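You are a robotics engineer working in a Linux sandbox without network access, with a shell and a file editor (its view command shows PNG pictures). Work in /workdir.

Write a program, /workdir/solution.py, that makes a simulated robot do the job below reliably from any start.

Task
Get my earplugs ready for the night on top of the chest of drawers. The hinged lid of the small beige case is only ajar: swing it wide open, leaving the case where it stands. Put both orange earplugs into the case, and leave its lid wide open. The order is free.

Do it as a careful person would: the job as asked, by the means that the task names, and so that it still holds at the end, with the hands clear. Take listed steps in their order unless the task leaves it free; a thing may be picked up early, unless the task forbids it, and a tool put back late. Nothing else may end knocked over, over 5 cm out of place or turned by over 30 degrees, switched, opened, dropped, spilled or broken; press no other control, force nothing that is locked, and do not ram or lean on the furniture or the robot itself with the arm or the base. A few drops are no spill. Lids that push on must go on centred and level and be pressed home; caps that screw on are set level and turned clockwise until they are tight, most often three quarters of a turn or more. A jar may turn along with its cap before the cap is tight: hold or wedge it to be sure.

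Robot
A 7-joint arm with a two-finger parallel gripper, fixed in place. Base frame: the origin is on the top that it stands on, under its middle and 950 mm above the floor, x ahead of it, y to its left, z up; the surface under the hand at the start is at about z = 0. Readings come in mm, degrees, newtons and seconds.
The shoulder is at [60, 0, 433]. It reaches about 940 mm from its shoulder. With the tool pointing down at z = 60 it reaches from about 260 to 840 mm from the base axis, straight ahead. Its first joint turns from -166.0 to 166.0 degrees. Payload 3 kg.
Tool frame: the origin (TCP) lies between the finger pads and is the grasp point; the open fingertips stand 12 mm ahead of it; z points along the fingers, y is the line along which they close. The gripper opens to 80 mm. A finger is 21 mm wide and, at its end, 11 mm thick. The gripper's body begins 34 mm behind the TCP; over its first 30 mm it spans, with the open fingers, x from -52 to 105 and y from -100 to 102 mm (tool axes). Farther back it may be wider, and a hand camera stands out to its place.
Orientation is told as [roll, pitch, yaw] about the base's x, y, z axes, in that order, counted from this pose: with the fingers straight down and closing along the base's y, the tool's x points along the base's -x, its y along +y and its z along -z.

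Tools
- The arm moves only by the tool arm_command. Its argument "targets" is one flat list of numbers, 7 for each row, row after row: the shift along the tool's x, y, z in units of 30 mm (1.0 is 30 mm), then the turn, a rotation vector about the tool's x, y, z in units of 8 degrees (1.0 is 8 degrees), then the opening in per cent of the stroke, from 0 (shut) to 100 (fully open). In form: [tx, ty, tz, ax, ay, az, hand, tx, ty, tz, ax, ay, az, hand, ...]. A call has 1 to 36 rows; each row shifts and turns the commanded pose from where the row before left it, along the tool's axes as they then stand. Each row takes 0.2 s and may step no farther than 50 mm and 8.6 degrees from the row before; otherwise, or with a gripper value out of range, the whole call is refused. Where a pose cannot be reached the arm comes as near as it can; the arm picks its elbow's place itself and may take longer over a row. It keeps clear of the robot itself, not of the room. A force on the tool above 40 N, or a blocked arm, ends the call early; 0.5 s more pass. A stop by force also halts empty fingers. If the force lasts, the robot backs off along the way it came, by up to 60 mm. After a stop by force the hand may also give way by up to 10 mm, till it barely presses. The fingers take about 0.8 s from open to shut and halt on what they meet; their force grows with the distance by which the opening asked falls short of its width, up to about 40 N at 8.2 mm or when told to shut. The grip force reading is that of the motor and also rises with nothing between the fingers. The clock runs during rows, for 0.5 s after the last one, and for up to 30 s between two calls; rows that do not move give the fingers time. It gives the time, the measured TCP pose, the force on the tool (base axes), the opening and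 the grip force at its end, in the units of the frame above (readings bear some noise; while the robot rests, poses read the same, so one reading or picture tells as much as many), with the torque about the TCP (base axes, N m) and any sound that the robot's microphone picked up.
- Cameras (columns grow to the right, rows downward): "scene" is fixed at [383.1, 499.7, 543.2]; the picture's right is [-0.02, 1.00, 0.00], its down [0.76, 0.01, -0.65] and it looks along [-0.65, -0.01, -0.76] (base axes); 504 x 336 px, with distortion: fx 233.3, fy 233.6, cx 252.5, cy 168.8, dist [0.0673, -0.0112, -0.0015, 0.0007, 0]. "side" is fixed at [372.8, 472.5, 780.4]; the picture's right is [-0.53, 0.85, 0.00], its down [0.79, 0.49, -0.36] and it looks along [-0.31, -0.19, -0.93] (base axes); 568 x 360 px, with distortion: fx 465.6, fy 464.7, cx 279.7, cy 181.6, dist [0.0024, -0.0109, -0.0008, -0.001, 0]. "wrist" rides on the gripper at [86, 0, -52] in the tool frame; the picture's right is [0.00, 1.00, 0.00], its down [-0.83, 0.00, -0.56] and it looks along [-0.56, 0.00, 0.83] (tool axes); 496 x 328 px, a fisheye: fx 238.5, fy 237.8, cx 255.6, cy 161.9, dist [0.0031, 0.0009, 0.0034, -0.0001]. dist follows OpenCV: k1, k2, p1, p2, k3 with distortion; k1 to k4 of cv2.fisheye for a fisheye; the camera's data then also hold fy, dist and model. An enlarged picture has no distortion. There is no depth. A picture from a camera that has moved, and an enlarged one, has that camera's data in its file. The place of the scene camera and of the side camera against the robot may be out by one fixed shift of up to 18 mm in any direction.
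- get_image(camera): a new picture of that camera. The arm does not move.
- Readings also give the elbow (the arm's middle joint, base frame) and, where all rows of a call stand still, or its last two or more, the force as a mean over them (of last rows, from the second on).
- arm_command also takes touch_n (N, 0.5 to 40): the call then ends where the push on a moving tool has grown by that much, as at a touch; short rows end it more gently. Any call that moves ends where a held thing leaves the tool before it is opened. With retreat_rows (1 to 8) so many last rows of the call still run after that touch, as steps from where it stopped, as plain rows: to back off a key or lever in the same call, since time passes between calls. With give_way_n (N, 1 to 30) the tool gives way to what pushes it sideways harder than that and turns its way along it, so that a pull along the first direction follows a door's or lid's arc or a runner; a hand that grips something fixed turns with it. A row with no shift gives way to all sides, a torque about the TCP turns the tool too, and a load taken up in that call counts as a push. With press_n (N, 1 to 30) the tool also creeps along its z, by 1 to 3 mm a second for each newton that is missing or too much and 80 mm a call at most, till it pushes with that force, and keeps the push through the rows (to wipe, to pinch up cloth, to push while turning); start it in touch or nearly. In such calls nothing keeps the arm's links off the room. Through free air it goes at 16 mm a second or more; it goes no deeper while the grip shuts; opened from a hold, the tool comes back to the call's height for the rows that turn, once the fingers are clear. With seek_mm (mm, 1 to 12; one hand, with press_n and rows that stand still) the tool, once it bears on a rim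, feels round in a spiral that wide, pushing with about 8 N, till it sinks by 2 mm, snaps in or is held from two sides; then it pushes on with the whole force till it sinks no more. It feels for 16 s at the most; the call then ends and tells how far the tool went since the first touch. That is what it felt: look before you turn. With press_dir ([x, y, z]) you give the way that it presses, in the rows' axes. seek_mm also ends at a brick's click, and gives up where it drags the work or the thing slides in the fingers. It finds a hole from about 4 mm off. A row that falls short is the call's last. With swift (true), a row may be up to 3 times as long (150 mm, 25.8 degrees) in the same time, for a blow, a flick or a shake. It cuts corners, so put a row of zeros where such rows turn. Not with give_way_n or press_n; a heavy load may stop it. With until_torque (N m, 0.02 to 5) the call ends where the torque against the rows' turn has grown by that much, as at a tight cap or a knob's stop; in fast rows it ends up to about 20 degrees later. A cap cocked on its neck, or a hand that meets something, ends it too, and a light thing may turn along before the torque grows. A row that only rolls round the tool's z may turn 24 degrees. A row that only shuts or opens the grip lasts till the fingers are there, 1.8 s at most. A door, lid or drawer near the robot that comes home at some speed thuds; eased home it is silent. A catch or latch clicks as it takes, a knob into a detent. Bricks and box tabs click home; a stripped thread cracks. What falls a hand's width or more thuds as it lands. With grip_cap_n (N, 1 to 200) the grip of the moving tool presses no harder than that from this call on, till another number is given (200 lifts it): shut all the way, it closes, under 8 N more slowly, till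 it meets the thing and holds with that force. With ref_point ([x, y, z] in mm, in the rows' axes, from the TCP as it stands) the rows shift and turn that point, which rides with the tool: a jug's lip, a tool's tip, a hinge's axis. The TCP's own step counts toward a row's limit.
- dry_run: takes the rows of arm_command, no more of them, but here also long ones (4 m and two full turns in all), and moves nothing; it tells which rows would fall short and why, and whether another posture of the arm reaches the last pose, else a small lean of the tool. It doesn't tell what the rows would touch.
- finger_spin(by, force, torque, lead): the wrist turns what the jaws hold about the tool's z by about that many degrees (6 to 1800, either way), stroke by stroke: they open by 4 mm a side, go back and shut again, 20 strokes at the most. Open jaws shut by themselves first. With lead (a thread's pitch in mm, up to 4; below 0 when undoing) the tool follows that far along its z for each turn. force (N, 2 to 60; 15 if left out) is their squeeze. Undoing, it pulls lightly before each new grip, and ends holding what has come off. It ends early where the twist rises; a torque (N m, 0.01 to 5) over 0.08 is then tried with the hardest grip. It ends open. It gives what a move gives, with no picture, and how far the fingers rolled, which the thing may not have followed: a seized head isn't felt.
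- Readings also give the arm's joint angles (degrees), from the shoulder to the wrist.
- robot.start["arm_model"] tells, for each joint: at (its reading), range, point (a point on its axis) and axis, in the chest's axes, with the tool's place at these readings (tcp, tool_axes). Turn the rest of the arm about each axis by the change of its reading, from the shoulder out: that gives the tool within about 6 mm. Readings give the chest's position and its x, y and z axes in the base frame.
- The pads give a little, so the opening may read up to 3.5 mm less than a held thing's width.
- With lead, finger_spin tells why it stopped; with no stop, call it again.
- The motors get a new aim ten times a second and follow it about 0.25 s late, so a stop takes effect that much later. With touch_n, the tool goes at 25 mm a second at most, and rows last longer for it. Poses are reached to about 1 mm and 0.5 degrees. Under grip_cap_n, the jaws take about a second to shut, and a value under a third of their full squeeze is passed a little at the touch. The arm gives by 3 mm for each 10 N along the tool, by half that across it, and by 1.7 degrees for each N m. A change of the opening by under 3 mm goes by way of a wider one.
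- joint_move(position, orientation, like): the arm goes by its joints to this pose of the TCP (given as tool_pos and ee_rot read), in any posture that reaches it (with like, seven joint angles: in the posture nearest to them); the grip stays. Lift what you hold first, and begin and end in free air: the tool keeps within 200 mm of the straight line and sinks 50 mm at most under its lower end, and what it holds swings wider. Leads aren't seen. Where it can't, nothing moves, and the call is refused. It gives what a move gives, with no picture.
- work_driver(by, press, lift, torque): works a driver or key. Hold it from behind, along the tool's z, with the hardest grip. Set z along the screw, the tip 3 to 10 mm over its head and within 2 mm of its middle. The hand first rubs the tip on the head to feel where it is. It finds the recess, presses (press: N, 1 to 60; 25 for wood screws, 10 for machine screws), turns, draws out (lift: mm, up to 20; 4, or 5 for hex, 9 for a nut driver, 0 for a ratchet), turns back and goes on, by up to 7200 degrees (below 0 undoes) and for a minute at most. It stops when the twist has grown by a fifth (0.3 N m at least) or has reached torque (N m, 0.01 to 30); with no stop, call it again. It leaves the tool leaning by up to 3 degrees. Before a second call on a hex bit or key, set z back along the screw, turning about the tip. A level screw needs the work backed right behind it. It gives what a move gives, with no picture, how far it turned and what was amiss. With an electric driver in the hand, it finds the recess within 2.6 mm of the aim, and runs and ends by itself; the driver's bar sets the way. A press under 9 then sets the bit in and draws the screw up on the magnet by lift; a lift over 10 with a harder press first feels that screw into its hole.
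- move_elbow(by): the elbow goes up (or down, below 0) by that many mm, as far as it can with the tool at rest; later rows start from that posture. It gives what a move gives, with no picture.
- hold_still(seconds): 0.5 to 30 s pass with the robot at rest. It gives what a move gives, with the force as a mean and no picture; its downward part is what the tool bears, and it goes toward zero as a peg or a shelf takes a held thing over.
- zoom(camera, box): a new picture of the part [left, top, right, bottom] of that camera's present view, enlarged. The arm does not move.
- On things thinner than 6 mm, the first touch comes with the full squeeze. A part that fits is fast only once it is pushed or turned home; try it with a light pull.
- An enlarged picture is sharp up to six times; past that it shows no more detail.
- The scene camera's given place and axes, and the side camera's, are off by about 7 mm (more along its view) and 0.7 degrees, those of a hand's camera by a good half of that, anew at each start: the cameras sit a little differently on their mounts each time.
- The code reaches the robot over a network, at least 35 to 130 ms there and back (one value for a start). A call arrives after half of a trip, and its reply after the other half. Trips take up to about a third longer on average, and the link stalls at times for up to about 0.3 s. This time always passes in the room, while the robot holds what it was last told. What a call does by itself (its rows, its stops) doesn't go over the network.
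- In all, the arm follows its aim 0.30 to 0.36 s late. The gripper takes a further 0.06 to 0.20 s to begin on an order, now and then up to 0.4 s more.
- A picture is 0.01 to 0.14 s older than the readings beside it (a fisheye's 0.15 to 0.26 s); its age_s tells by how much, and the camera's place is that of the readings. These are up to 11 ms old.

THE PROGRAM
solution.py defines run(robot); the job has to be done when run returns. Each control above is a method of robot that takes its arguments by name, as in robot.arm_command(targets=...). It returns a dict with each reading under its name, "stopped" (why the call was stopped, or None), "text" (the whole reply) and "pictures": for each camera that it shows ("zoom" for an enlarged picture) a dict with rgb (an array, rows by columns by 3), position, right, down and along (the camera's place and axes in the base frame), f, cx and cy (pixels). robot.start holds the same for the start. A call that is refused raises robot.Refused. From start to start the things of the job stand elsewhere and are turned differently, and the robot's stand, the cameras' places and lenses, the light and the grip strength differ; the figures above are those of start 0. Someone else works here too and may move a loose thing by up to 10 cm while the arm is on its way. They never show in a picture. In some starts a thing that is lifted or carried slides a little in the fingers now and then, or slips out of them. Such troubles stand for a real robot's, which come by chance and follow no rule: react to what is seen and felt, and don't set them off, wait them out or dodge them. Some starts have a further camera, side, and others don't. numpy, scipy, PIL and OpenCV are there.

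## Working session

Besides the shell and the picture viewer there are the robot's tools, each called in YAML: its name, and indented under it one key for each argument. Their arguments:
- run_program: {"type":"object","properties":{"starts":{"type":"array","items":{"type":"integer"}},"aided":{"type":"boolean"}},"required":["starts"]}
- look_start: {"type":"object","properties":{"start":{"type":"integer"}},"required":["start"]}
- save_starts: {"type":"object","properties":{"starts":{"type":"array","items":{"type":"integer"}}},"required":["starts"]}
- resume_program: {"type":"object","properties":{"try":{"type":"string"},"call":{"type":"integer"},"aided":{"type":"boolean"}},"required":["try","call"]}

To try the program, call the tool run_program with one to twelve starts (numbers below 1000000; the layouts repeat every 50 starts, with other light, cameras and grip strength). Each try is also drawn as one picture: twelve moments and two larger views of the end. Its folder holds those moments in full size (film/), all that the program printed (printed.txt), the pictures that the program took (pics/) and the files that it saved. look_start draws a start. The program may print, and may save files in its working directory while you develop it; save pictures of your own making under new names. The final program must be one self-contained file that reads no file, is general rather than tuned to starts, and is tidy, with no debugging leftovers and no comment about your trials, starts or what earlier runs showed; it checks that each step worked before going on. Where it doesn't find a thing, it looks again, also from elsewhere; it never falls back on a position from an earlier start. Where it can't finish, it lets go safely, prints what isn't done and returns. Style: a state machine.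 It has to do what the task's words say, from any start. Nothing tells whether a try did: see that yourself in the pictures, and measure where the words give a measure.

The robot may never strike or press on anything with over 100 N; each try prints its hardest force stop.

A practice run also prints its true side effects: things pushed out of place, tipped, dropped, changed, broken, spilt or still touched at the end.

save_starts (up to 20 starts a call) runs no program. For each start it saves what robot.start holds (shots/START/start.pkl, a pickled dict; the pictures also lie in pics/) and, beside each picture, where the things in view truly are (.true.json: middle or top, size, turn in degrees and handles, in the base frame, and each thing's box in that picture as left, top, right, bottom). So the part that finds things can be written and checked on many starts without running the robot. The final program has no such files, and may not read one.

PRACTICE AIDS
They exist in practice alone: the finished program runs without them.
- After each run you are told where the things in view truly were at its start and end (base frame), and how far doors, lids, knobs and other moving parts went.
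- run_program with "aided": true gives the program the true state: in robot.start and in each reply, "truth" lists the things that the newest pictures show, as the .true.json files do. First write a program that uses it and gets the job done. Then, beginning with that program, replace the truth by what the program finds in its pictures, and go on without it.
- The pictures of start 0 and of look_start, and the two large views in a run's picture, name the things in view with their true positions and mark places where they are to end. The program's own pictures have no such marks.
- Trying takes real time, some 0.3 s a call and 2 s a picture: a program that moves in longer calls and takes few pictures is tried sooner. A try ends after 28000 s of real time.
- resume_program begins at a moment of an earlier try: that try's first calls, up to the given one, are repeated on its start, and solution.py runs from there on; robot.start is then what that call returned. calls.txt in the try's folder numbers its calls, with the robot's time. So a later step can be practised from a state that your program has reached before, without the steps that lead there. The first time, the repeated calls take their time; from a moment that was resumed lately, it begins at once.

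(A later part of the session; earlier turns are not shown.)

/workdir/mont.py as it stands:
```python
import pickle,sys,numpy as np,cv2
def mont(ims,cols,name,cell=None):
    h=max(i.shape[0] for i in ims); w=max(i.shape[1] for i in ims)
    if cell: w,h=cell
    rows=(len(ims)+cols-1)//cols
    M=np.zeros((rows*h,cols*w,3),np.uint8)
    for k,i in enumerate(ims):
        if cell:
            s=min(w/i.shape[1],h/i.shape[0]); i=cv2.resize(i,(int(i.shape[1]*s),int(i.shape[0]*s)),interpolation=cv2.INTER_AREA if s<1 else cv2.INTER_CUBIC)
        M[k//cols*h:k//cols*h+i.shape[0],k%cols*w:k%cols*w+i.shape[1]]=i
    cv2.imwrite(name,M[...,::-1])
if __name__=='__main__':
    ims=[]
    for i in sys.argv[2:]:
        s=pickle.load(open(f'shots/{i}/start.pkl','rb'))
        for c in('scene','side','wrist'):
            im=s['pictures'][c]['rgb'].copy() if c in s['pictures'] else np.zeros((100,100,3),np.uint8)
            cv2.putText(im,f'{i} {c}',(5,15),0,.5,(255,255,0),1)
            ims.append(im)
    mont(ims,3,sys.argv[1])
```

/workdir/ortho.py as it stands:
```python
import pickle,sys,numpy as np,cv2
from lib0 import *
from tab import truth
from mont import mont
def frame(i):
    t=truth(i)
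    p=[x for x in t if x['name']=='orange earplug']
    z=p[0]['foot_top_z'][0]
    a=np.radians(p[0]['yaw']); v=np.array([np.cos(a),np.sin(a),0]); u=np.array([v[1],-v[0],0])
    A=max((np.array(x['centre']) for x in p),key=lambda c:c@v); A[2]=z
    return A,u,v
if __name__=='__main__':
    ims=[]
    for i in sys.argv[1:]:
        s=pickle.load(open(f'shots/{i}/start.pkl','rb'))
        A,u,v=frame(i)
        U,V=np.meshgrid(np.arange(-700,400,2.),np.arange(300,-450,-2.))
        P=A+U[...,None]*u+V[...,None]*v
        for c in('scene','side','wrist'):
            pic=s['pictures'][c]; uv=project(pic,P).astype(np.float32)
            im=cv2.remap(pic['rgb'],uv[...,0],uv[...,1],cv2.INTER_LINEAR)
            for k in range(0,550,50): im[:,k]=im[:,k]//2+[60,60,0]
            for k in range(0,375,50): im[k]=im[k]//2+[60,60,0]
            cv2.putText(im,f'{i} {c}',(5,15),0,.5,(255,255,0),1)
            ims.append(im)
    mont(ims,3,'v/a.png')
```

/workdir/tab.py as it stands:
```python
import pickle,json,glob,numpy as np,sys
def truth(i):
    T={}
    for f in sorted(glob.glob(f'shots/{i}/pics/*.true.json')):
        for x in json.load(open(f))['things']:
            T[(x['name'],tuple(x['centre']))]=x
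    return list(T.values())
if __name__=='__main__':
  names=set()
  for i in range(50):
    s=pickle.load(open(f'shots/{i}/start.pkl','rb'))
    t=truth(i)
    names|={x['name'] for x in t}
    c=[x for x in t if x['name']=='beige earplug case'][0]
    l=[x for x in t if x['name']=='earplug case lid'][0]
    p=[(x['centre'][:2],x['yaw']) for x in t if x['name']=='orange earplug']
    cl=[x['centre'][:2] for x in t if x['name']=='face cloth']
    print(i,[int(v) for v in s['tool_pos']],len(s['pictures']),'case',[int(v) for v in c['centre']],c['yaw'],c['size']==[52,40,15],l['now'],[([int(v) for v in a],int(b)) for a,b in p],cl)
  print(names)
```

View /workdir/v/a.png

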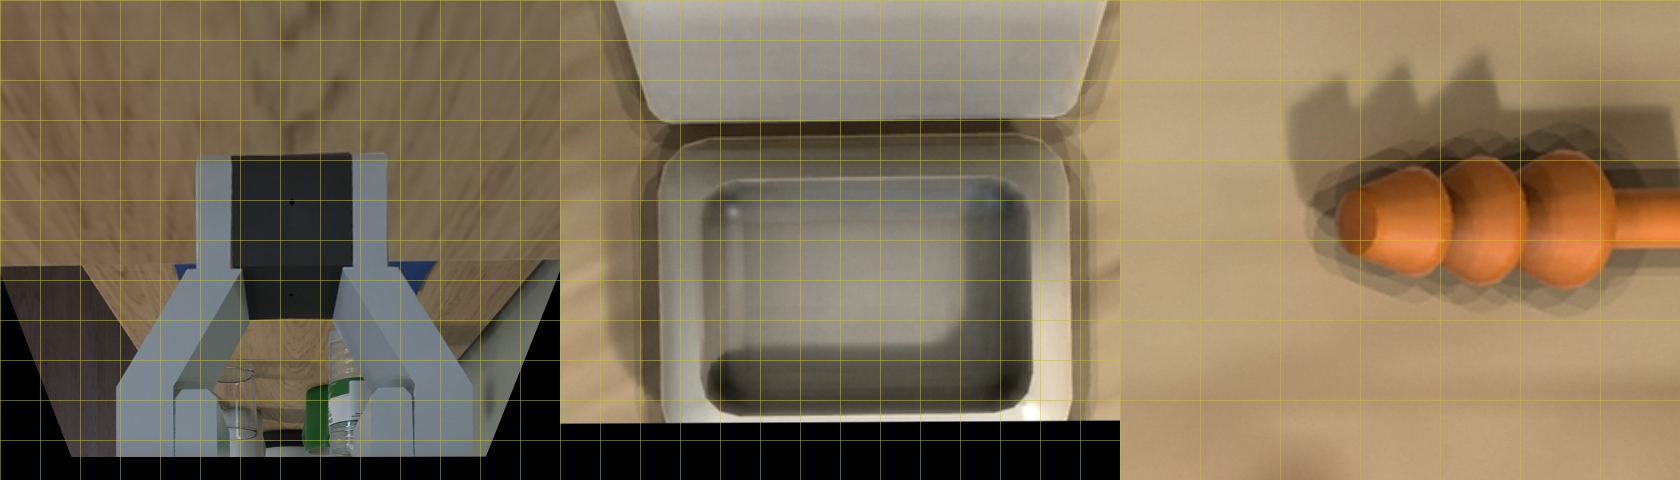

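```bash
mkdir -p /workdir/src && cd /workdir && cat > src/00_head.py <<'E'
"""Open the earplug case on the chest of drawers and put both earplugs into it.

The job is a state machine (class Job). It rests on three parts:
  Sight    finds the chest, the wall, the case and the plugs, and calibrates the wrist camera;
  Planner  chooses hand poses and arm postures that keep clear of the wall and the things;
  Arm      drives the robot along the planned poses.
Lengths are in mm, angles in radians unless they pass through rad().
"""
from dataclasses import dataclass, replace
from itertools import product

import cv2
import numpy as np
from scipy.optimize import least_squares, minimize
from scipy.spatial.transform import Rotation

rad = np.radians
UP = np.array([0.0, 0.0, 1.0])
DOWN_POSE = np.diag([-1.0, 1.0, -1.0])   # tool axes at roll = pitch = yaw = 0
TIP = 12.0                               # fingertips ahead of the TCP
STROKE = 80.0

CHEST_LENGTH, CHEST_DEPTH = 790.0, 450.0
WALL_GAP = 8.0                           # between the chest's back edge and the wall

# The case's frame: x along the hinge, y toward the hinge, z up from the top it stands on.
TRAY = np.array([26.0, 20.0, 15.0])      # half length, half width, height
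CAVITY = np.array([20.5, 14.8])          # half length, half width
HINGE = np.array([0.0, 21.0, 15.0])
LID_STOP = rad(115)
PLUG_LENGTH, PLUG_RADIUS = 24.0, 4.0


class Trouble(Exception):
    """A step cannot be done; the message says why."""


# ---------------------------------------------------------------- geometry

def turn(axis, angle):
    return Rotation.from_rotvec(np.asarray(axis, float) * angle).as_matrix()


def heading(angle):
    return np.array([np.cos(angle), np.sin(angle), 0.0])


def wrap(angle):
    return (angle + np.pi) % (2 * np.pi) - np.pi


def norm(v):
    return np.linalg.norm(v, axis=-1)


def tool_axes(yaw, lean=0.0, toward=0.0):
    """Fingers down at this yaw, then the wrist leant by `lean` toward the bearing `toward`."""
    return turn(heading(toward + np.pi / 2), lean) @ turn(UP, yaw) @ DOWN_POSE


def grid(*axes):
    return np.stack(np.meshgrid(*axes, indexing="ij"), -1).reshape(-1, len(axes)).astype(float)


def box_distance(points, centre, half, radius=0.0):
    """Signed distance from points to a box with rounded edges."""
    d = np.abs(points - centre) - half + radius
    return norm(np.maximum(d, 0)) + np.minimum(d.max(-1), 0) - radius


@dataclass
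class Pose:
    p: np.ndarray
    R: np.ndarray

    @classmethod
    def of(cls, reading):
        R = Rotation.from_euler("xyz", reading["ee_rot"], degrees=True).as_matrix() @ DOWN_POSE
        return cls(np.array(reading["tool_pos"], float), R)

    def moved(self, shift):
        return Pose(self.p + shift, self.R)

    def backed(self, distance):
        return self.moved(-distance * self.R[:, 2])

    def gap_to(self, other):
        return norm(other.p - self.p), Rotation.from_matrix(self.R.T @ other.R).magnitude()

    def steps_to(self, other, step, angle):
        """Evenly spaced poses up to and including `other`."""
        rotvec = Rotation.from_matrix(self.R.T @ other.R).as_rotvec()
        count = max(1, int(np.ceil(max(norm(other.p - self.p) / step, norm(rotvec) / angle))))
        return [Pose(self.p + (other.p - self.p) * k / count, self.R @ turn(rotvec, k / count))
                for k in range(1, count + 1)]


def subdivide(start, way, step, angle):
    poses = [start]
    for pose in way:
        poses += poses[-1].steps_to(pose, step, angle)
    return poses[1:]


@dataclass
class Chest:
    """The chest's top: the middle of its back edge and the bearing from there into the wall."""
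    back: np.ndarray
    bearing: float

    @property
    def height(self):
        return self.back[2]

    def point(self, along, out, up=0.0):
        """The point `along` the back edge from its middle and `out` from the wall's side."""
        along, out = np.asarray(along, float)[..., None], np.asarray(out, float)[..., None]
        return self.back + along * heading(self.bearing - np.pi / 2) - out * heading(self.bearing) + up * UP

    def along(self, points):
        return (points - self.back) @ heading(self.bearing - np.pi / 2)

    def out(self, points):
        return (self.back - points) @ heading(self.bearing)


E
cat > src/10_kin.py <<'E'
# ---------------------------------------------------------------- the robot's shape

# Boxes around the hand, in the tool frame: (centre, half size).
HAND_BOXES = np.array([
    [[0, 1, -49], [21, 103, 15]],        # body, lower part
    [[0, 1, -95], [28, 103, 33]],        # body, upper part
    [[-38, 0, -78], [15, 25, 28]],       # block opposite the camera
    [[88, 0, -65], [20, 16, 25]],        # camera
    [[48, 0, -90], [28, 8, 20]],         # camera stalk
    [[48, 48, -138], [33, 33, 30]],      # grip on the last link
    [[0, 0, -150], [42, 42, 48]],        # last link
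], float)
# Boxes around one finger; y counts outward from the pad.
FINGER_BOXES = np.array([
    [[0, 5.5, 8], [10.5, 5.5, 4]],
    [[0, 6.5, -1], [10.5, 6.5, 5]],
    [[0, 10, -10], [10.5, 10, 4]],
    [[0, 13.5, -24], [10.5, 13.5, 10]],
], float)
# Balls around the links: joint, shift along an axis (index, mm) twice, radius.
LINK_BALLS = np.array([
    (2, 2, -110, 2, 0, 68), (2, 2, -20, 2, 0, 68), (3, 3, 55, 3, 0, 72), (3, 3, -55, 3, 0, 72),
    (4, 4, -290, 5, 0, 66), (4, 4, -200, 5, 25, 66), (4, 4, -110, 5, 75, 52), (4, 4, 0, 5, 80, 60),
    (4, 4, 0, 5, 0, 62), (6, 6, -155, 6, 0, 54), (6, 6, -90, 6, 0, 54),
])
STAND = np.array([[-17, 45, 50], [188, 175, 50]], float)
POSTS = np.array([[60, 0, 85, 480], [-150, 168, 50, 1100]], float)   # x, y, radius, top
CORNERS = grid([-1, 1], [-1, 1], [-1, 1])


def finger_boxes(opening):
    left = FINGER_BOXES.copy()
    left[:, 0, 1] += opening / 2
    right = left.copy()
    right[:, 0, 1] *= -1
    return np.concatenate([left, right])


def corners_of(boxes):
    return (boxes[:, None, 0] + boxes[:, None, 1] * CORNERS).reshape(-1, 3)


def distance_to_boxes(points, boxes):
    return np.min([box_distance(points, centre, half) for centre, half in boxes], axis=0)


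class Kinematics:
    """The arm's joints. Every method takes a batch of postures (rows of seven angles)."""

    def __init__(self, start):
        model, origin = start["arm_model"], np.array(start["chest position"])
        self.zero = rad(model["at"])
        self.low, self.high = rad(model["range"]).T
        self.points = np.array(model["point"]) + origin
        self.axes = np.array(model["axis"]) / norm(np.array(model["axis"]))[:, None]
        self.skews = np.cross(np.eye(3), self.axes[:, None])
        self.tcp = np.array(model["tcp"]) + origin
        self.tool = Rotation.from_matrix(np.array(model["tool_axes"]).T).as_matrix()

    def forward(self, q):
        """The TCP, the tool's axes, and a point and the axis of each joint."""
        R, t = np.tile(np.eye(3), (len(q), 1, 1)), np.zeros((len(q), 3))
        points, axes = [], []
        for point, axis, skew, angle in zip(self.points, self.axes, self.skews, (q - self.zero).T):
            points.append(R @ point + t)
            axes.append(R @ axis)
            angle = angle[:, None, None]
            R = R @ (np.eye(3) + np.sin(angle) * skew + (1 - np.cos(angle)) * (skew @ skew))
            t = points[-1] - R @ point
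        return R @ self.tcp + t, R @ self.tool, np.stack(points, 1), np.stack(axes, 1)

    def solve(self, q, p, R, rounds):
        """Go from q to the poses by the least joint motion, as the arm does. Gives q and the miss."""
        for k in range(rounds + 1):
            tcp, tool, points, axes = self.forward(q)
            miss = np.hstack([(p - tcp) / 1000, Rotation.from_matrix(R @ tool.transpose(0, 2, 1)).as_rotvec()])
            if k == rounds:
                return q, 1000 * norm(miss[:, :3]) + 200 * norm(miss[:, 3:])
            Jt = np.concatenate([np.cross(axes, tcp[:, None] - points) / 1000, axes], 2)
            dq = (Jt @ np.linalg.solve(Jt.transpose(0, 2, 1) @ Jt + 1e-4 * np.eye(6), miss[..., None]))[..., 0]
            q = np.clip(q + dq / np.maximum(1, np.abs(dq).max(1, keepdims=True) / 0.35), self.low, self.high)

    def joint_room(self, q):
        return np.minimum(q - self.low, self.high - q).min(1)

    def link_balls(self, q):
        _, _, points, axes = self.forward(q)
        joint, a, da, b, db, radius = LINK_BALLS.T
        return points[:, joint] + axes[:, a] * da[:, None] + axes[:, b] * db[:, None], radius

    def outline_balls(self, q):
        """Balls that cover the whole robot in one posture, to mask it in pictures."""
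        tcp, tool, points, _ = self.forward(q[None])
        links, radii = self.link_balls(q[None])
        hand = tcp + np.vstack([grid([0], [-70, 0, 70], [-15, -80]), [[85, 0, -65]]]) @ tool[0].T
        trunk = np.vstack([points[0, 0] + grid([0], [0], [-300, -200, -100, 0]), (points[0, 0] + points[0, 2]) / 2])
        stand = STAND[0] + grid([-130, 0, 130], [-120, 0, 120], [35])
        return (np.vstack([links[0], hand, trunk, stand]),
                np.concatenate([radii, [45] * len(hand), [95] * len(trunk), [70] * len(stand)]))


E
cat > src/20_cam.py <<'E'
# ---------------------------------------------------------------- pictures

class View:
    """A picture with its camera. `mount` corrects the camera: shift and turn in its own axes."""

    def __init__(self, picture, mount=None):
        self.picture = picture
        self.rgb = picture["rgb"]
        self.size = np.array(self.rgb.shape[1::-1])
        self.focal = np.array([picture["f"], picture.get("fy", picture["f"])])
        self.centre = np.array([picture["cx"], picture["cy"]])
        self.fisheye = picture.get("model") == "fisheye"
        self.dist = picture.get("dist")
        self.position = np.array(picture["position"], float)
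        self.axes = np.column_stack([picture["right"], picture["down"], picture["along"]])
        if mount is not None:
            self.position = self.position + self.axes @ mount[:3]
            self.axes = self.axes @ turn(mount[3:], 1)

    def project(self, points):
        c = (points - self.position) @ self.axes
        if self.fisheye:
            r = norm(c[..., :2])[..., None] + 1e-9
            theta = np.arctan2(r, c[..., 2:])
            xy = c[..., :2] / r * theta * np.polyval([*self.dist[::-1], 1], theta ** 2)
        else:
            xy = np.clip(c[..., :2] / np.maximum(c[..., 2:], 1e-3), -2, 2)
            if self.dist is not None:
                k1, k2, p1, p2, k3 = self.dist
                r2 = (xy ** 2).sum(-1, keepdims=True)
                xy = xy * (np.polyval([k3, k2, k1, 1], r2) + 2 * (xy @ [p2, p1])[..., None]) + r2 * [p2, p1]
        return self.centre + self.focal * xy

    def rays(self, pixels):
        xy = (np.asarray(pixels, float) - self.centre) / self.focal
        if self.fisheye:
            bent = norm(xy)[..., None] + 1e-9
            theta = bent
            for _ in range(4):
                theta = bent / np.polyval([*self.dist[::-1], 1], theta ** 2)
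            xy = xy / bent * np.tan(np.minimum(theta, 1.5))
        rays = xy @ self.axes[:, :2].T + self.axes[:, 2]
        return rays / norm(rays)[..., None]

    def on_plane(self, pixels, height):
        rays = self.rays(pixels)
        return self.position + rays * (height - self.position[2]) / np.minimum(rays[..., 2:], -1e-3)

    def sees(self, points, margin=3):
        pixels = self.project(points)
        offset = points - self.position
        return ((pixels > margin).all(-1) & (pixels < self.size - 1 - margin).all(-1)
                & (offset @ self.axes[:, 2] > 0.47 * norm(offset)))

    def sample(self, image, points):
        """The image's values at a two-dimensional array of points."""
        pixels = self.project(points).astype(np.float32)
        return cv2.remap(image, pixels[..., 0], pixels[..., 1], cv2.INTER_LINEAR, borderMode=cv2.BORDER_REPLICATE)

    def mask_without(self, balls, radii):
        """1 where the picture shows something other than these balls."""
        mask = np.ones(self.rgb.shape[:2], np.float32)
        depth = (balls - self.position) @ self.axes[:, 2]
        for pixel, d, radius in zip(self.project(balls), depth, radii):
            if d > radius:
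                cv2.circle(mask, tuple(int(v) for v in pixel), int(self.focal[0] * radius / d), 0, -1)
        return mask

    def mask_without_hand(self, pose, opening):
        """1 where a wrist picture shows something other than the hand."""
        mask = np.ones(self.rgb.shape[:2], np.float32)
        slices = [[[0, y, -60], [21, 15, 26]] for y in range(-90, 91, 30)]
        for centre, half in [*finger_boxes(opening), *np.array(slices, float)]:
            pixels = self.project(pose.p + (centre + (half + 3) * CORNERS) @ pose.R.T)
            cv2.fillConvexPoly(mask, cv2.convexHull(pixels.astype(np.int32)), 0)
        return mask


def colour_maps(rgb, blur=0.8):
    """Log brightness, redness (log R/G) and yellowness (log G/B): the last two hardly change in shade."""
    logs = np.log(cv2.GaussianBlur(rgb.astype(np.float32), (0, 0), blur) + 2)
    return logs[..., 1], logs[..., 0] - logs[..., 1], logs[..., 1] - logs[..., 2]


def ramp(value, low, high):
    return np.clip((value - low) / (high - low), 0, 1)


def wood_and_wall(rgb):
    """How much each pixel looks like the oak top, and like the plain grey wall."""
    light, red, yellow = colour_maps(rgb)
    lit = ramp(light, np.log(22), np.log(35))
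    wood = ramp(red + yellow, 0.22, 0.32) * ramp(red, 0.03, 0.08) * ramp(red, 0.5, 0.35) * lit
    rough = cv2.GaussianBlur(np.abs(light - cv2.GaussianBlur(light, (0, 0), 3)), (0, 0), 3)
    wall = ramp(red + yellow, 0.2, 0.12) * ramp(yellow, -0.03, 0.01) * ramp(rough, 0.035, 0.015) * lit
    return wood.astype(np.float32), wall.astype(np.float32)


def fit_chest(views, masks, heights):
    """Place the chest's top so that the pictures show wood on it, wall behind it and no wood before it."""
    cell, reach = 14.0, 80
    maps = [np.dstack([*wood_and_wall(view.rgb), np.ones_like(mask)]) * mask[..., None]
            for view, mask in zip(views, masks)]
    side = np.arange(-reach, reach + 1) * cell
    length, depth, strip = round(CHEST_LENGTH / cell), round(CHEST_DEPTH / cell), 6
    best = (-np.inf, None)
    for height in heights:
        points = grid(side, side, [height]).reshape(len(side), len(side), 3).transpose(1, 0, 2)
        total = sum(view.sample(image, points) * view.sees(points)[..., None] for view, image in zip(views, maps))
        wood, wall, seen = total.astype(np.float32).transpose(2, 0, 1)
        scores = np.dstack([1.4 * wood - 0.4 * seen, 2.5 * wall - 2.5 * wood - 0.5 * seen, -0.6 * wood])
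        for bearing in rad(np.arange(0, 360, 3)):
            # Rows run into the wall, columns along it.
            basis = np.column_stack([heading(bearing - np.pi / 2)[:2], heading(bearing)[:2]])
            warp = np.column_stack([basis, reach - basis @ [reach, reach]])
            sums = cv2.integral(cv2.warpAffine(scores, warp, scores.shape[:2], flags=cv2.WARP_INVERSE_MAP | 1))
            bands = sums[:, length:] - sums[:, :-length]
            back = np.arange(reach + 10, len(side) - strip)
            front = back - depth
            score = (bands[back, :, 0] - bands[front, :, 0] + bands[back + strip, :, 1] - bands[back, :, 1]
                     + bands[front, :, 2] - bands[front - strip, :, 2])
            row, column = np.unravel_index(score.argmax(), score.shape)
            if score[row, column] > best[0]:
                middle = basis @ (np.array([column + length / 2, back[row]]) - reach - 0.5) * cell
                best = (score[row, column], Chest(np.array([*middle, height]), wrap(bearing)))
    return best[1], best[0] / (length * depth)


E
cat > build.sh <<'E'
cat /workdir/src/[0-9]*.py > /workdir/solution.py
E
sh build.sh; cat > t_chest.py <<'E'
import pickle,sys,time
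from solution import *
from ortho import frame
def true_chest(i):
    A,u,v=frame(i); return Chest(A+u*(-178)+v*142,np.arctan2(v[1],v[0]))
if __name__=='__main__':
  cams=sys.argv[1].split(',')
  for i in range(50):
    s=pickle.load(open(f'shots/{i}/start.pkl','rb')); K=Kinematics(s); q=rad(s['joint angles'])
    vs=[View(s['pictures'][c]) for c in cams]
    ms=[v.mask_without_hand(Pose.of(s),80) if c=='wrist' else v.mask_without(*K.outline_balls(q)) for c,v in zip(cams,vs)]
    t=time.time(); ch,sc=fit_chest(vs,ms,np.arange(-90,271,30)); T=true_chest(i)
    e=(T.along(ch.back),T.out(ch.back),ch.height-T.height,np.degrees(wrap(ch.bearing-T.bearing)))
    print(i,np.round(e),round(sc,2),round(time.time()-t,1),'***' if abs(e[1])>50 or abs(e[2])>45 or abs(e[3])>7 else '',end=' | ' if i%2==0 else '\n')
E
python3 t_chest.py scene,side,wrist
```

```text
0 [230. -71. -90.   3.] 2.14 1.4 *** | 1 [448. -35. -90.  -3.] 1.79 1.4 ***
2 [-339.  254. -240.  114.] 1.46 1.4 *** | 3 [368.   0.   0.  -9.] 1.76 1.4 ***
4 [188. -46. -90.  -3.] 2.16 1.4 *** | 5 [-174.  371. -180.  135.] 1.67 1.4 ***
6 [120. -91. -90.  -3.] 1.69 1.4 *** | 7 [-195.   37. -210.   75.] 1.58 1.4 ***
8 [  87. -158.  -60.   -9.] 1.81 1.4 *** | 9 [266. -45. -90.  -3.] 2.49 1.4 ***
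10 [-273.  133. -240.   87.] 1.76 1.4 *** | 11 [167. -38. -90.  -6.] 1.48 1.4 ***
12 [ 188. -149. -150.  -18.] 2.09 1.4 *** | 13 [ 31. -47.   0.  -3.] 2.02 1.4 
14 [ 223. -209. -150.  -27.] 1.87 1.4 *** | 15 [104. -50. -90.  -3.] 2.01 1.4 ***
16 [127. -56. -90.  -6.] 1.73 1.4 *** | 17 [251. -29. -90.   0.] 2.16 1.4 ***
18 [286. -22. -30.   6.] 1.43 1.4  | 19 [267. -59. -90.  -3.] 2.09 1.4 ***
20 [165. -72. -90.  -6.] 1.86 1.4 *** | 21 [ 68. -33.   0.  -9.] 1.77 1.6 ***
22 [  21. -117. -240.   -3.] 1.51 1.4 *** | 23 [ 165. -151.  -90.   -6.] 2.5 1.4 ***
24 [300. -40. -90.  -3.] 2.39 1.4 *** | 25 [ -25. -129. -240.  -18.] 1.82 1.4 ***
26 [119. -63. -90.  -3.] 1.41 1.4 *** | 27 [  42. -161. -240.   -6.] 1.63 1.4 ***
28 [ 161.  -89. -210.   -9.] 1.6 1.5 *** | 29 [339.   4.   0.  -3.] 1.66 1.5 
30 [-230.  114. -240.   75.] 1.83 1.4 *** | 31 [  89.  -86. -240.   -3.] 1.78 1.4 ***
32 [148. -46. -90.  -6.] 1.54 1.4 *** | 33 [-222.  319. -240.  120.] 1.73 1.4 ***
34 [ 31. -31.  30.   0.] 1.8 1.4  | 35 [142.  10. -90.  -6.] 1.49 1.4 ***
36 [  53. -186.  -90.   -3.] 1.6 1.4 *** | 37 [273. -60. -60.   3.] 1.86 1.4 ***
38 [128. -70. -90.  -6.] 1.28 1.4 *** | 39 [-125.  401. -150.  135.] 1.73 1.4 ***
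40 [279. -43. -90.   0.] 2.44 1.6 *** | 41 [342.  -1.   0.  -3.] 2.1 1.4 
42 [324.  -5.   0.  -3.] 1.29 1.4  | 43 [  84. -204. -120.  -12.] 2.14 1.4 ***
44 [237. 503. -90. 180.] 1.43 1.4 *** | 45 [383.  -7.   0.  -6.] 1.91 1.4 
46 [287. -46. -90.   3.] 1.96 1.4 *** | 47 [-258.  319. -240.  105.] 1.45 1.4 ***
48 [ 43. -71. -90.  -3.] 1.77 1.5 *** | 49 [307.  -1.   0.   0.] 1.77 1.5 
```

```bash
cd /workdir && python3 - <<'E'
s=open('src/20_cam.py').read()
i=s.index('def fit_chest')
s=s[:i]+'''def fit_chest(views, masks, heights):
    """Place the chest's top so that the pictures show wood along its edges and the wall behind it."""
    cell, reach, gap = 12.0, 92, 2
    side = np.arange(-reach, reach + 1) * cell
    length, depth = round(CHEST_LENGTH / cell), round(CHEST_DEPTH / cell)
    images = []
    for view, mask in zip(views, masks):
        wood, wall = wood_and_wall(view.rgb)
        images.append(np.dstack([wood, wall, 1 - wood]) * mask[..., None])
    best = (-np.inf, None)
    for height in heights:
        points = grid(side, side, [height]).reshape(len(side), len(side), 3).transpose(1, 0, 2)
        flats = [(view.sample(image, points) * view.sees(points)[..., None]).astype(np.float32)
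                 for view, image in zip(views, images)]
        for bearing in rad(np.arange(0, 360, 3)):
            # Rows run into the wall, columns along it.
            basis = np.column_stack([heading(bearing - np.pi / 2)[:2], heading(bearing)[:2]])
            warp = np.column_stack([basis, reach - basis @ [reach, reach]])
            score = 0
            for flat in flats:
                wood, wall, other = cv2.split(cv2.warpAffine(flat, warp, flat.shape[:2], flags=cv2.WARP_INVERSE_MAP | 1))
                back = np.roll(wood, gap, 0) * np.roll(wall, -gap, 0) * np.roll(wall, -3 * gap, 0)
                front = np.roll(np.roll(wood, -gap, 0) * np.roll(other, gap, 0), depth, 0)
                ends = (np.roll(np.roll(wood, gap, 1) * np.roll(other, -gap, 1), -length // 2, 1)
                        + np.roll(np.roll(wood, -gap, 1) * np.roll(other, gap, 1), length // 2, 1))
                score = score + np.dstack([back + 0.5 * front, 0.5 * ends, wood - other])
            edges = cv2.blur(score[..., 0], (length, 3))
            areas = cv2.blur(score[..., 1], (3, depth)) * depth / length + 0.15 * cv2.blur(score[..., 2], (length, depth))
            score = edges + np.roll(areas, depth // 2, 0)
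            score[:reach + 12] = 0
            row, column = np.unravel_index(score.argmax(), score.shape)
            if score[row, column] > best[0]:
                middle = basis @ (np.array([column, row]) - reach) * cell
                best = (score[row, column], Chest(np.array([*middle, height]), wrap(bearing)))
    return best[1], best[0]


'''
open('src/20_cam.py','w').write(s)
E
sh build.sh; python3 t_chest.py scene,side,wrist
```

```text
0 [322.  -6.   0.   0.] 1.79 7.1  | 1 [343.   0.   0.  -3.] 1.05 7.1 
2 [310. 468.   0. 177.] 1.22 7.6 *** | 3 [12. -8.  0.  0.] 1.27 7.2 
4 [340.   3.   0.  -3.] 1.83 6.9  | 5 [ -2. -10.   0.   0.] 1.24 7.2 
6 [46. -6. 30.  0.] 1.44 6.9  | 7 [346.   0.   0.  -3.] 1.4 7.0 
8 [  -2.  470.   30. -180.] 1.55 7.7 *** | 9 [336.  -7.   0.   0.] 1.58 7.2 
10 [ -50.  134. -150.   90.] 1.2 7.0 *** | 11 [322. -18.   0.   0.] 1.26 7.0 
12 [ -26.  446.  -30. -180.] 1.63 6.8 *** | 13 [  -2.  458.    0. -180.] 2.2 6.9 ***
14 [ 10. -10.   0.   0.] 1.29 6.9  | 15 [-2. -6.  0.  0.] 1.72 6.9 
16 [-2. -6. 30.  0.] 1.65 6.9  | 17 [334.  -6.   0.   0.] 2.24 6.8 
18 [10. -6.  0.  0.] 1.36 6.8  | 19 [ 12. -19.   0.   0.] 1.46 6.8 
20 [  19.  471.   30. -177.] 1.32 7.0 *** | 21 [ -2. -10.   0.   0.] 1.53 7.1 
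22 [ -2. -10.   0.   0.] 1.26 6.8  | 23 [10. -6.  0.  0.] 1.52 6.9 
24 [341.  -9.   0.  -3.] 1.94 7.0  | 25 [346.   1.   0.  -3.] 1.39 7.0 
26 [346.  -6.  30.   0.] 1.22 6.9  | 27 [ -2. -10.   0.   0.] 1.25 6.9 
28 [335. -12.   0.  -3.] 1.47 6.9  | 29 [10. -6.  0.  0.] 1.44 7.4 
30 [ -2. -10.   0.   0.] 1.46 7.5  | 31 [346.   1.   0.  -3.] 1.46 7.0 
32 [ 31. -16.   0.  -3.] 1.18 6.9  | 33 [  -2.  482.   30. -180.] 1.53 6.9 ***
34 [  -2.  458.    0. -180.] 1.69 6.9 *** | 35 [ 43.  -4. -30.  -3.] 1.05 6.8 
36 [  -2.  458.    0. -180.] 1.31 6.8 *** | 37 [-2. -6.  0.  0.] 1.45 6.9 
38 [340.   3.  30.  -3.] 1.21 7.0  | 39 [-2.  2.  0.  0.] 1.49 7.0 
40 [341.  -9.   0.  -3.] 1.98 7.1  | 41 [ 2. -6.  0.  0.] 1.42 7.2 
42 [11. -8.  0.  0.] 1.12 7.1  | 43 [ 334.  458.    0. -180.] 1.57 7.1 ***
44 [322. -18.  30.   0.] 1.55 7.0  | 45 [12. -7.  0.  0.] 1.7 6.9 
46 [334.  -6.   0.   0.] 1.57 6.9  | 47 [  -2.  458.    0. -180.] 1.23 6.8 ***
48 [24. -7. 30.  0.] 1.4 6.9  | 49 [10. -6.  0.  0.] 1.76 7.0 
```

```bash
cd /workdir && python3 - <<'E'
s=open('src/20_cam.py').read()
i=s.index('def wood_and_wall')
s=s[:i]+'''def wood_and_wall(rgb):
    """How much each pixel looks like the oak top, and like the plain grey wall."""
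    light, red, yellow = colour_maps(rgb)
    lit = ramp(light, np.log(22), np.log(35))
    wood = ramp(red + yellow, 0.22, 0.32) * ramp(red, 0.03, 0.08) * ramp(red, 0.5, 0.35) * lit
    wall = ramp(red + yellow, 0.2, 0.12) * ramp(red, 0.05, 0.01) * ramp(yellow, -0.03, 0.01) * lit
    rough = cv2.GaussianBlur(np.abs(light - cv2.GaussianBlur(light, (0, 0), 3)), (0, 0), 3)
    return wood.astype(np.float32), wall.astype(np.float32), (wall * ramp(rough, 0.02, 0.008)).astype(np.float32)


def fit_chest(views, masks, heights, indoors):
    """Place the chest's top so that the pictures show wood inside its long edges and wall behind it.

    `indoors` are points that lie on the room's side of the wall. Gives the chest and the fit's score.
    """
    cell, reach, gap = 12.0, 92, 2
    side = np.arange(-reach, reach + 1) * cell
    length, depth = round(CHEST_LENGTH / cell), round(CHEST_DEPTH / cell)
    images = []
    for view, mask in zip(views, masks):
        wood, grey, plain = wood_and_wall(view.rgb)
        images.append(np.dstack([wood, 1 - wood, grey, plain]) * mask[..., None])
    best = (-np.inf, None)
    for height in heights:
        points = grid(side, side, [height]).reshape(len(side), len(side), 3).transpose(1, 0, 2)
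        flats = [(view.sample(image, points) * view.sees(points)[..., None]).astype(np.float32)
                 for view, image in zip(views, images)]
        for bearing in rad(np.arange(0, 360, 3)):
            first = reach + int(np.max(indoors @ heading(bearing)) / cell)
            if first >= len(side) - 10:
                continue
            # Rows run into the wall, columns along it.
            basis = np.column_stack([heading(bearing - np.pi / 2)[:2], heading(bearing)[:2]])
            warp = np.column_stack([basis, reach - basis @ [reach, reach]])
            edges = area = 0
            for flat in flats:
                turned = cv2.warpAffine(flat, warp, flat.shape[:2], flags=cv2.WARP_INVERSE_MAP | cv2.INTER_LINEAR)
                wood, other, grey, plain = cv2.split(turned)
                back = np.roll(wood, gap, 0) * np.roll(grey, -gap, 0) * (0.3 + np.roll(plain, -4 * gap, 0))
                front = np.roll(wood, -gap, 0) * np.roll(other - plain, gap, 0)
                edges = edges + back + 0.5 * np.roll(front, depth, 0)
                area = area + wood - 0.3 * other
            score = cv2.blur(edges, (length, 3)) + 0.15 * np.roll(cv2.blur(area, (length, depth)), depth // 2, 0)
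            score[:first] = 0
            row, column = np.unravel_index(score.argmax(), score.shape)
            if score[row, column] > best[0]:
                middle = basis @ (np.array([column, row]) - reach) * cell
                best = (score[row, column], Chest(np.array([*middle, height]), wrap(bearing)))
    return best[1], best[0]


'''
open('src/20_cam.py','w').write(s)
s=open('t_chest.py').read()
s=s.replace("np.arange(-90,271,30))","np.arange(-90,271,30),np.vstack([corners_of(STAND[None]),s['tool_pos'],s['pictures']['scene']['position']]))")
s=s.replace("    print(i,","    bad=abs(e[1])>30 or abs(e[2])>35 or abs(e[3])>4 or abs(e[0])>200\n    S.append(sc)\n    if bad: print(i,").replace("  cams=","  S=[];cams=").replace(",end=' | ' if i%2==0 else '\\n'","")+"  print(np.round(np.sort(S)[:8],2),time.time()-t)\n"
open('t_chest.py','w').write(s)
E
sh build.sh; export OMP_NUM_THREADS=1; python3 t_chest.py scene,side,wrist > a.txt & python3 t_chest.py scene,wrist > b.txt; wait; cat a.txt; echo; cat b.txt
```

```text
0 [214.   6.   0.   0.] 2.91 6.2 
1 [852.  17. -90.   0.] 2.34 6.2 ***
4 [292.  13.   0.  -3.] 2.59 6.1 
9 [324.   5.   0.   0.] 2.84 6.2 
11 [202.  -6.   0.   0.] 1.78 6.0 
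17 [238.   6.   0.   0.] 2.95 6.1 
18 [754.  30. -90.   0.] 1.36 6.1 ***
24 [352.   4.   0.  -3.] 2.77 6.3 
29 [371.  27.   0.  -6.] 1.61 6.5 
32 [239. -36.   0.   6.] 1.12 6.4 
40 [364.   5.   0.  -3.] 3.21 5.8 
41 [356.  11.   0.  -3.] 2.06 6.2 
42 [817.  50. -30.  -3.] 1.41 6.3 ***
45 [228.  -7.   0.   0.] 1.97 5.7 
46 [497.  -1. -30.  -3.] 2.09 5.8 
47 [-446. -106. -240.    0.] 1.96 5.4 ***
49 [408.  19.   0.  -6.] 1.91 5.0 
[1.12 1.14 1.3  1.36 1.41 1.5  1.52 1.52] 5.019746780395508

0 [214.   6.   0.   0.] 2.19 4.1 
3 [461.  53.  30.  -6.] 1.09 4.1 ***
4 [292.  13.   0.  -3.] 2.18 4.1 
8 [22. 38. 60.  0.] 1.47 4.0 ***
9 [336.   5.   0.   0.] 2.14 4.1 
10 [-338. -262. -180.    0.] 1.37 4.0 ***
11 [520. -25.   0.   3.] 0.8 4.3 
14 [-254. -226. -150.    0.] 1.18 4.1 ***
15 [371.  27.   0.  -6.] 1.7 4.0 
17 [310.   6.   0.   0.] 1.97 4.0 
18 [793.  87.  30.  -3.] 1.31 3.9 ***
20 [852.   5. -90.   0.] 1.63 3.9 ***
21 [-362.  -10.    0.    0.] 1.77 4.2 
22 [-458.  -82. -240.    0.] 1.42 4.2 ***
24 [352.   4.   0.  -3.] 2.22 3.9 
25 [-506. -130. -240.    0.] 0.8 4.0 ***
26 [334.   6.   0.   0.] 0.68 4.3 
27 [-355.  130. -240.   84.] 0.75 4.1 ***
28 [-414. -428.  -30.   -9.] 0.69 3.9 ***
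29 [781.  74.  30.  -3.] 1.38 4.1 ***
31 [-311.   50. -240.   84.] 0.76 4.2 ***
32 [852. -43. -90.   0.] 0.85 4.4 ***
35 [257.  32. -90.  -3.] 0.61 4.1 ***
38 [358.   6.   0.   0.] 0.69 3.9 
39 [-506.  -82. -150.    0.] 1.61 4.0 ***
40 [376.   5.   0.  -3.] 2.49 4.1 
41 [356.  11.   0.  -3.] 1.65 4.5 
42 [817.  50. -30.  -3.] 1.4 4.5 ***
44 [484. -12. -30.   3.] 0.74 4.2 
45 [446.  17.   0.  -6.] 1.4 4.2 
46 [766.   6. -90.   0.] 1.94 4.1 ***
47 [-338. -106. -240.    0.] 1.49 4.4 ***
49 [431.  21.   0.  -6.] 1.39 4.3 
[0.61 0.68 0.69 0.69 0.74 0.75 0.76 0.77] 4.3093578815460205
```

```bash
cd /workdir && python3 - <<'E'
s=open('src/20_cam.py').read()
s=s.replace('''                edges = edges + back + 0.5 * np.roll(front, depth, 0)
                area = area + wood - 0.3 * other
''','''                against = np.roll(wood, -2 * gap, 0) + np.roll(plain, 2 * gap, 0)
                edges = edges + back - 0.7 * against + 0.5 * np.roll(front, depth, 0)
                area = area + wood - 0.5 * other
''').replace("+ 0.15 * np.roll(cv2.blur(area","+ 0.3 * np.roll(cv2.blur(area")
s=s.replace('''            score[:first] = 0
''','''            middles = np.stack(np.meshgrid(side, side - CHEST_DEPTH / 2), -1) @ basis.T
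            score[(middles[..., 0] < 0) | (norm(middles) > REACH)] = -np.inf
            score[:first] = -np.inf
''')
open('src/20_cam.py','w').write(s)
s=open('src/00_head.py').read()
s=s.replace("STROKE = 80.0\n","STROKE = 80.0\nREACH = 780.0                            # from the base axis, with the fingers down\n")
open('src/00_head.py','w').write(s)
s=open('t_chest.py').read()
s=s.replace("np.arange(-90,271,30)","np.arange(max(-30,s['tool_pos'][2]-400),s['tool_pos'][2]-120,25)").replace(" or abs(e[0])>200"," or abs(e[0])>400")
open('t_chest.py','w').write(s)
E
sh build.sh; export OMP_NUM_THREADS=1; python3 t_chest.py scene,side,wrist > a.txt & python3 t_chest.py scene,wrist > b.txt; wait; cat a.txt; echo; cat b.txt
```

```text
8 [10. 14. 37.  0.] 2.73 7.7 
18 [453.  24.  -5.  -9.] 1.4 7.0 ***
32 [239. -36. -30.   6.] 1.31 5.0 
46 [473.  -2. -30.  -3.] 2.23 6.3 
49 [396.  17.  -5.  -6.] 2.05 6.0 
[1.31 1.32 1.39 1.4  1.51 1.62 1.64 1.64] 5.969113826751709

8 [-2. 50. 62.  0.] 1.49 6.3 ***
11 [448. -22.  -5.   3.] 0.89 5.0 
15 [371.  27.  -5.  -6.] 1.77 4.4 
18 [491.  27. -30.  -6.] 1.18 5.0 
29 [491.  27.  -5.  -6.] 1.25 5.2 
32 [269. -34. -30.   3.] 0.93 4.0 
35 [241. -24. -30.   6.] 0.61 4.0 
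41 [351.  14.  -5.  -6.] 1.56 5.5 
42 [499.  26.  -5.  -6.] 1.1 4.5 
44 [437.  -9. -30.   3.] 0.83 5.8 
45 [446.  17.  -5.  -6.] 1.5 5.3 
46 [473.  -2. -30.  -3.] 1.91 5.2 
49 [408.  19.  -5.  -6.] 1.48 5.5 
[0.55 0.61 0.74 0.75 0.77 0.77 0.78 0.83] 5.544474840164185
```

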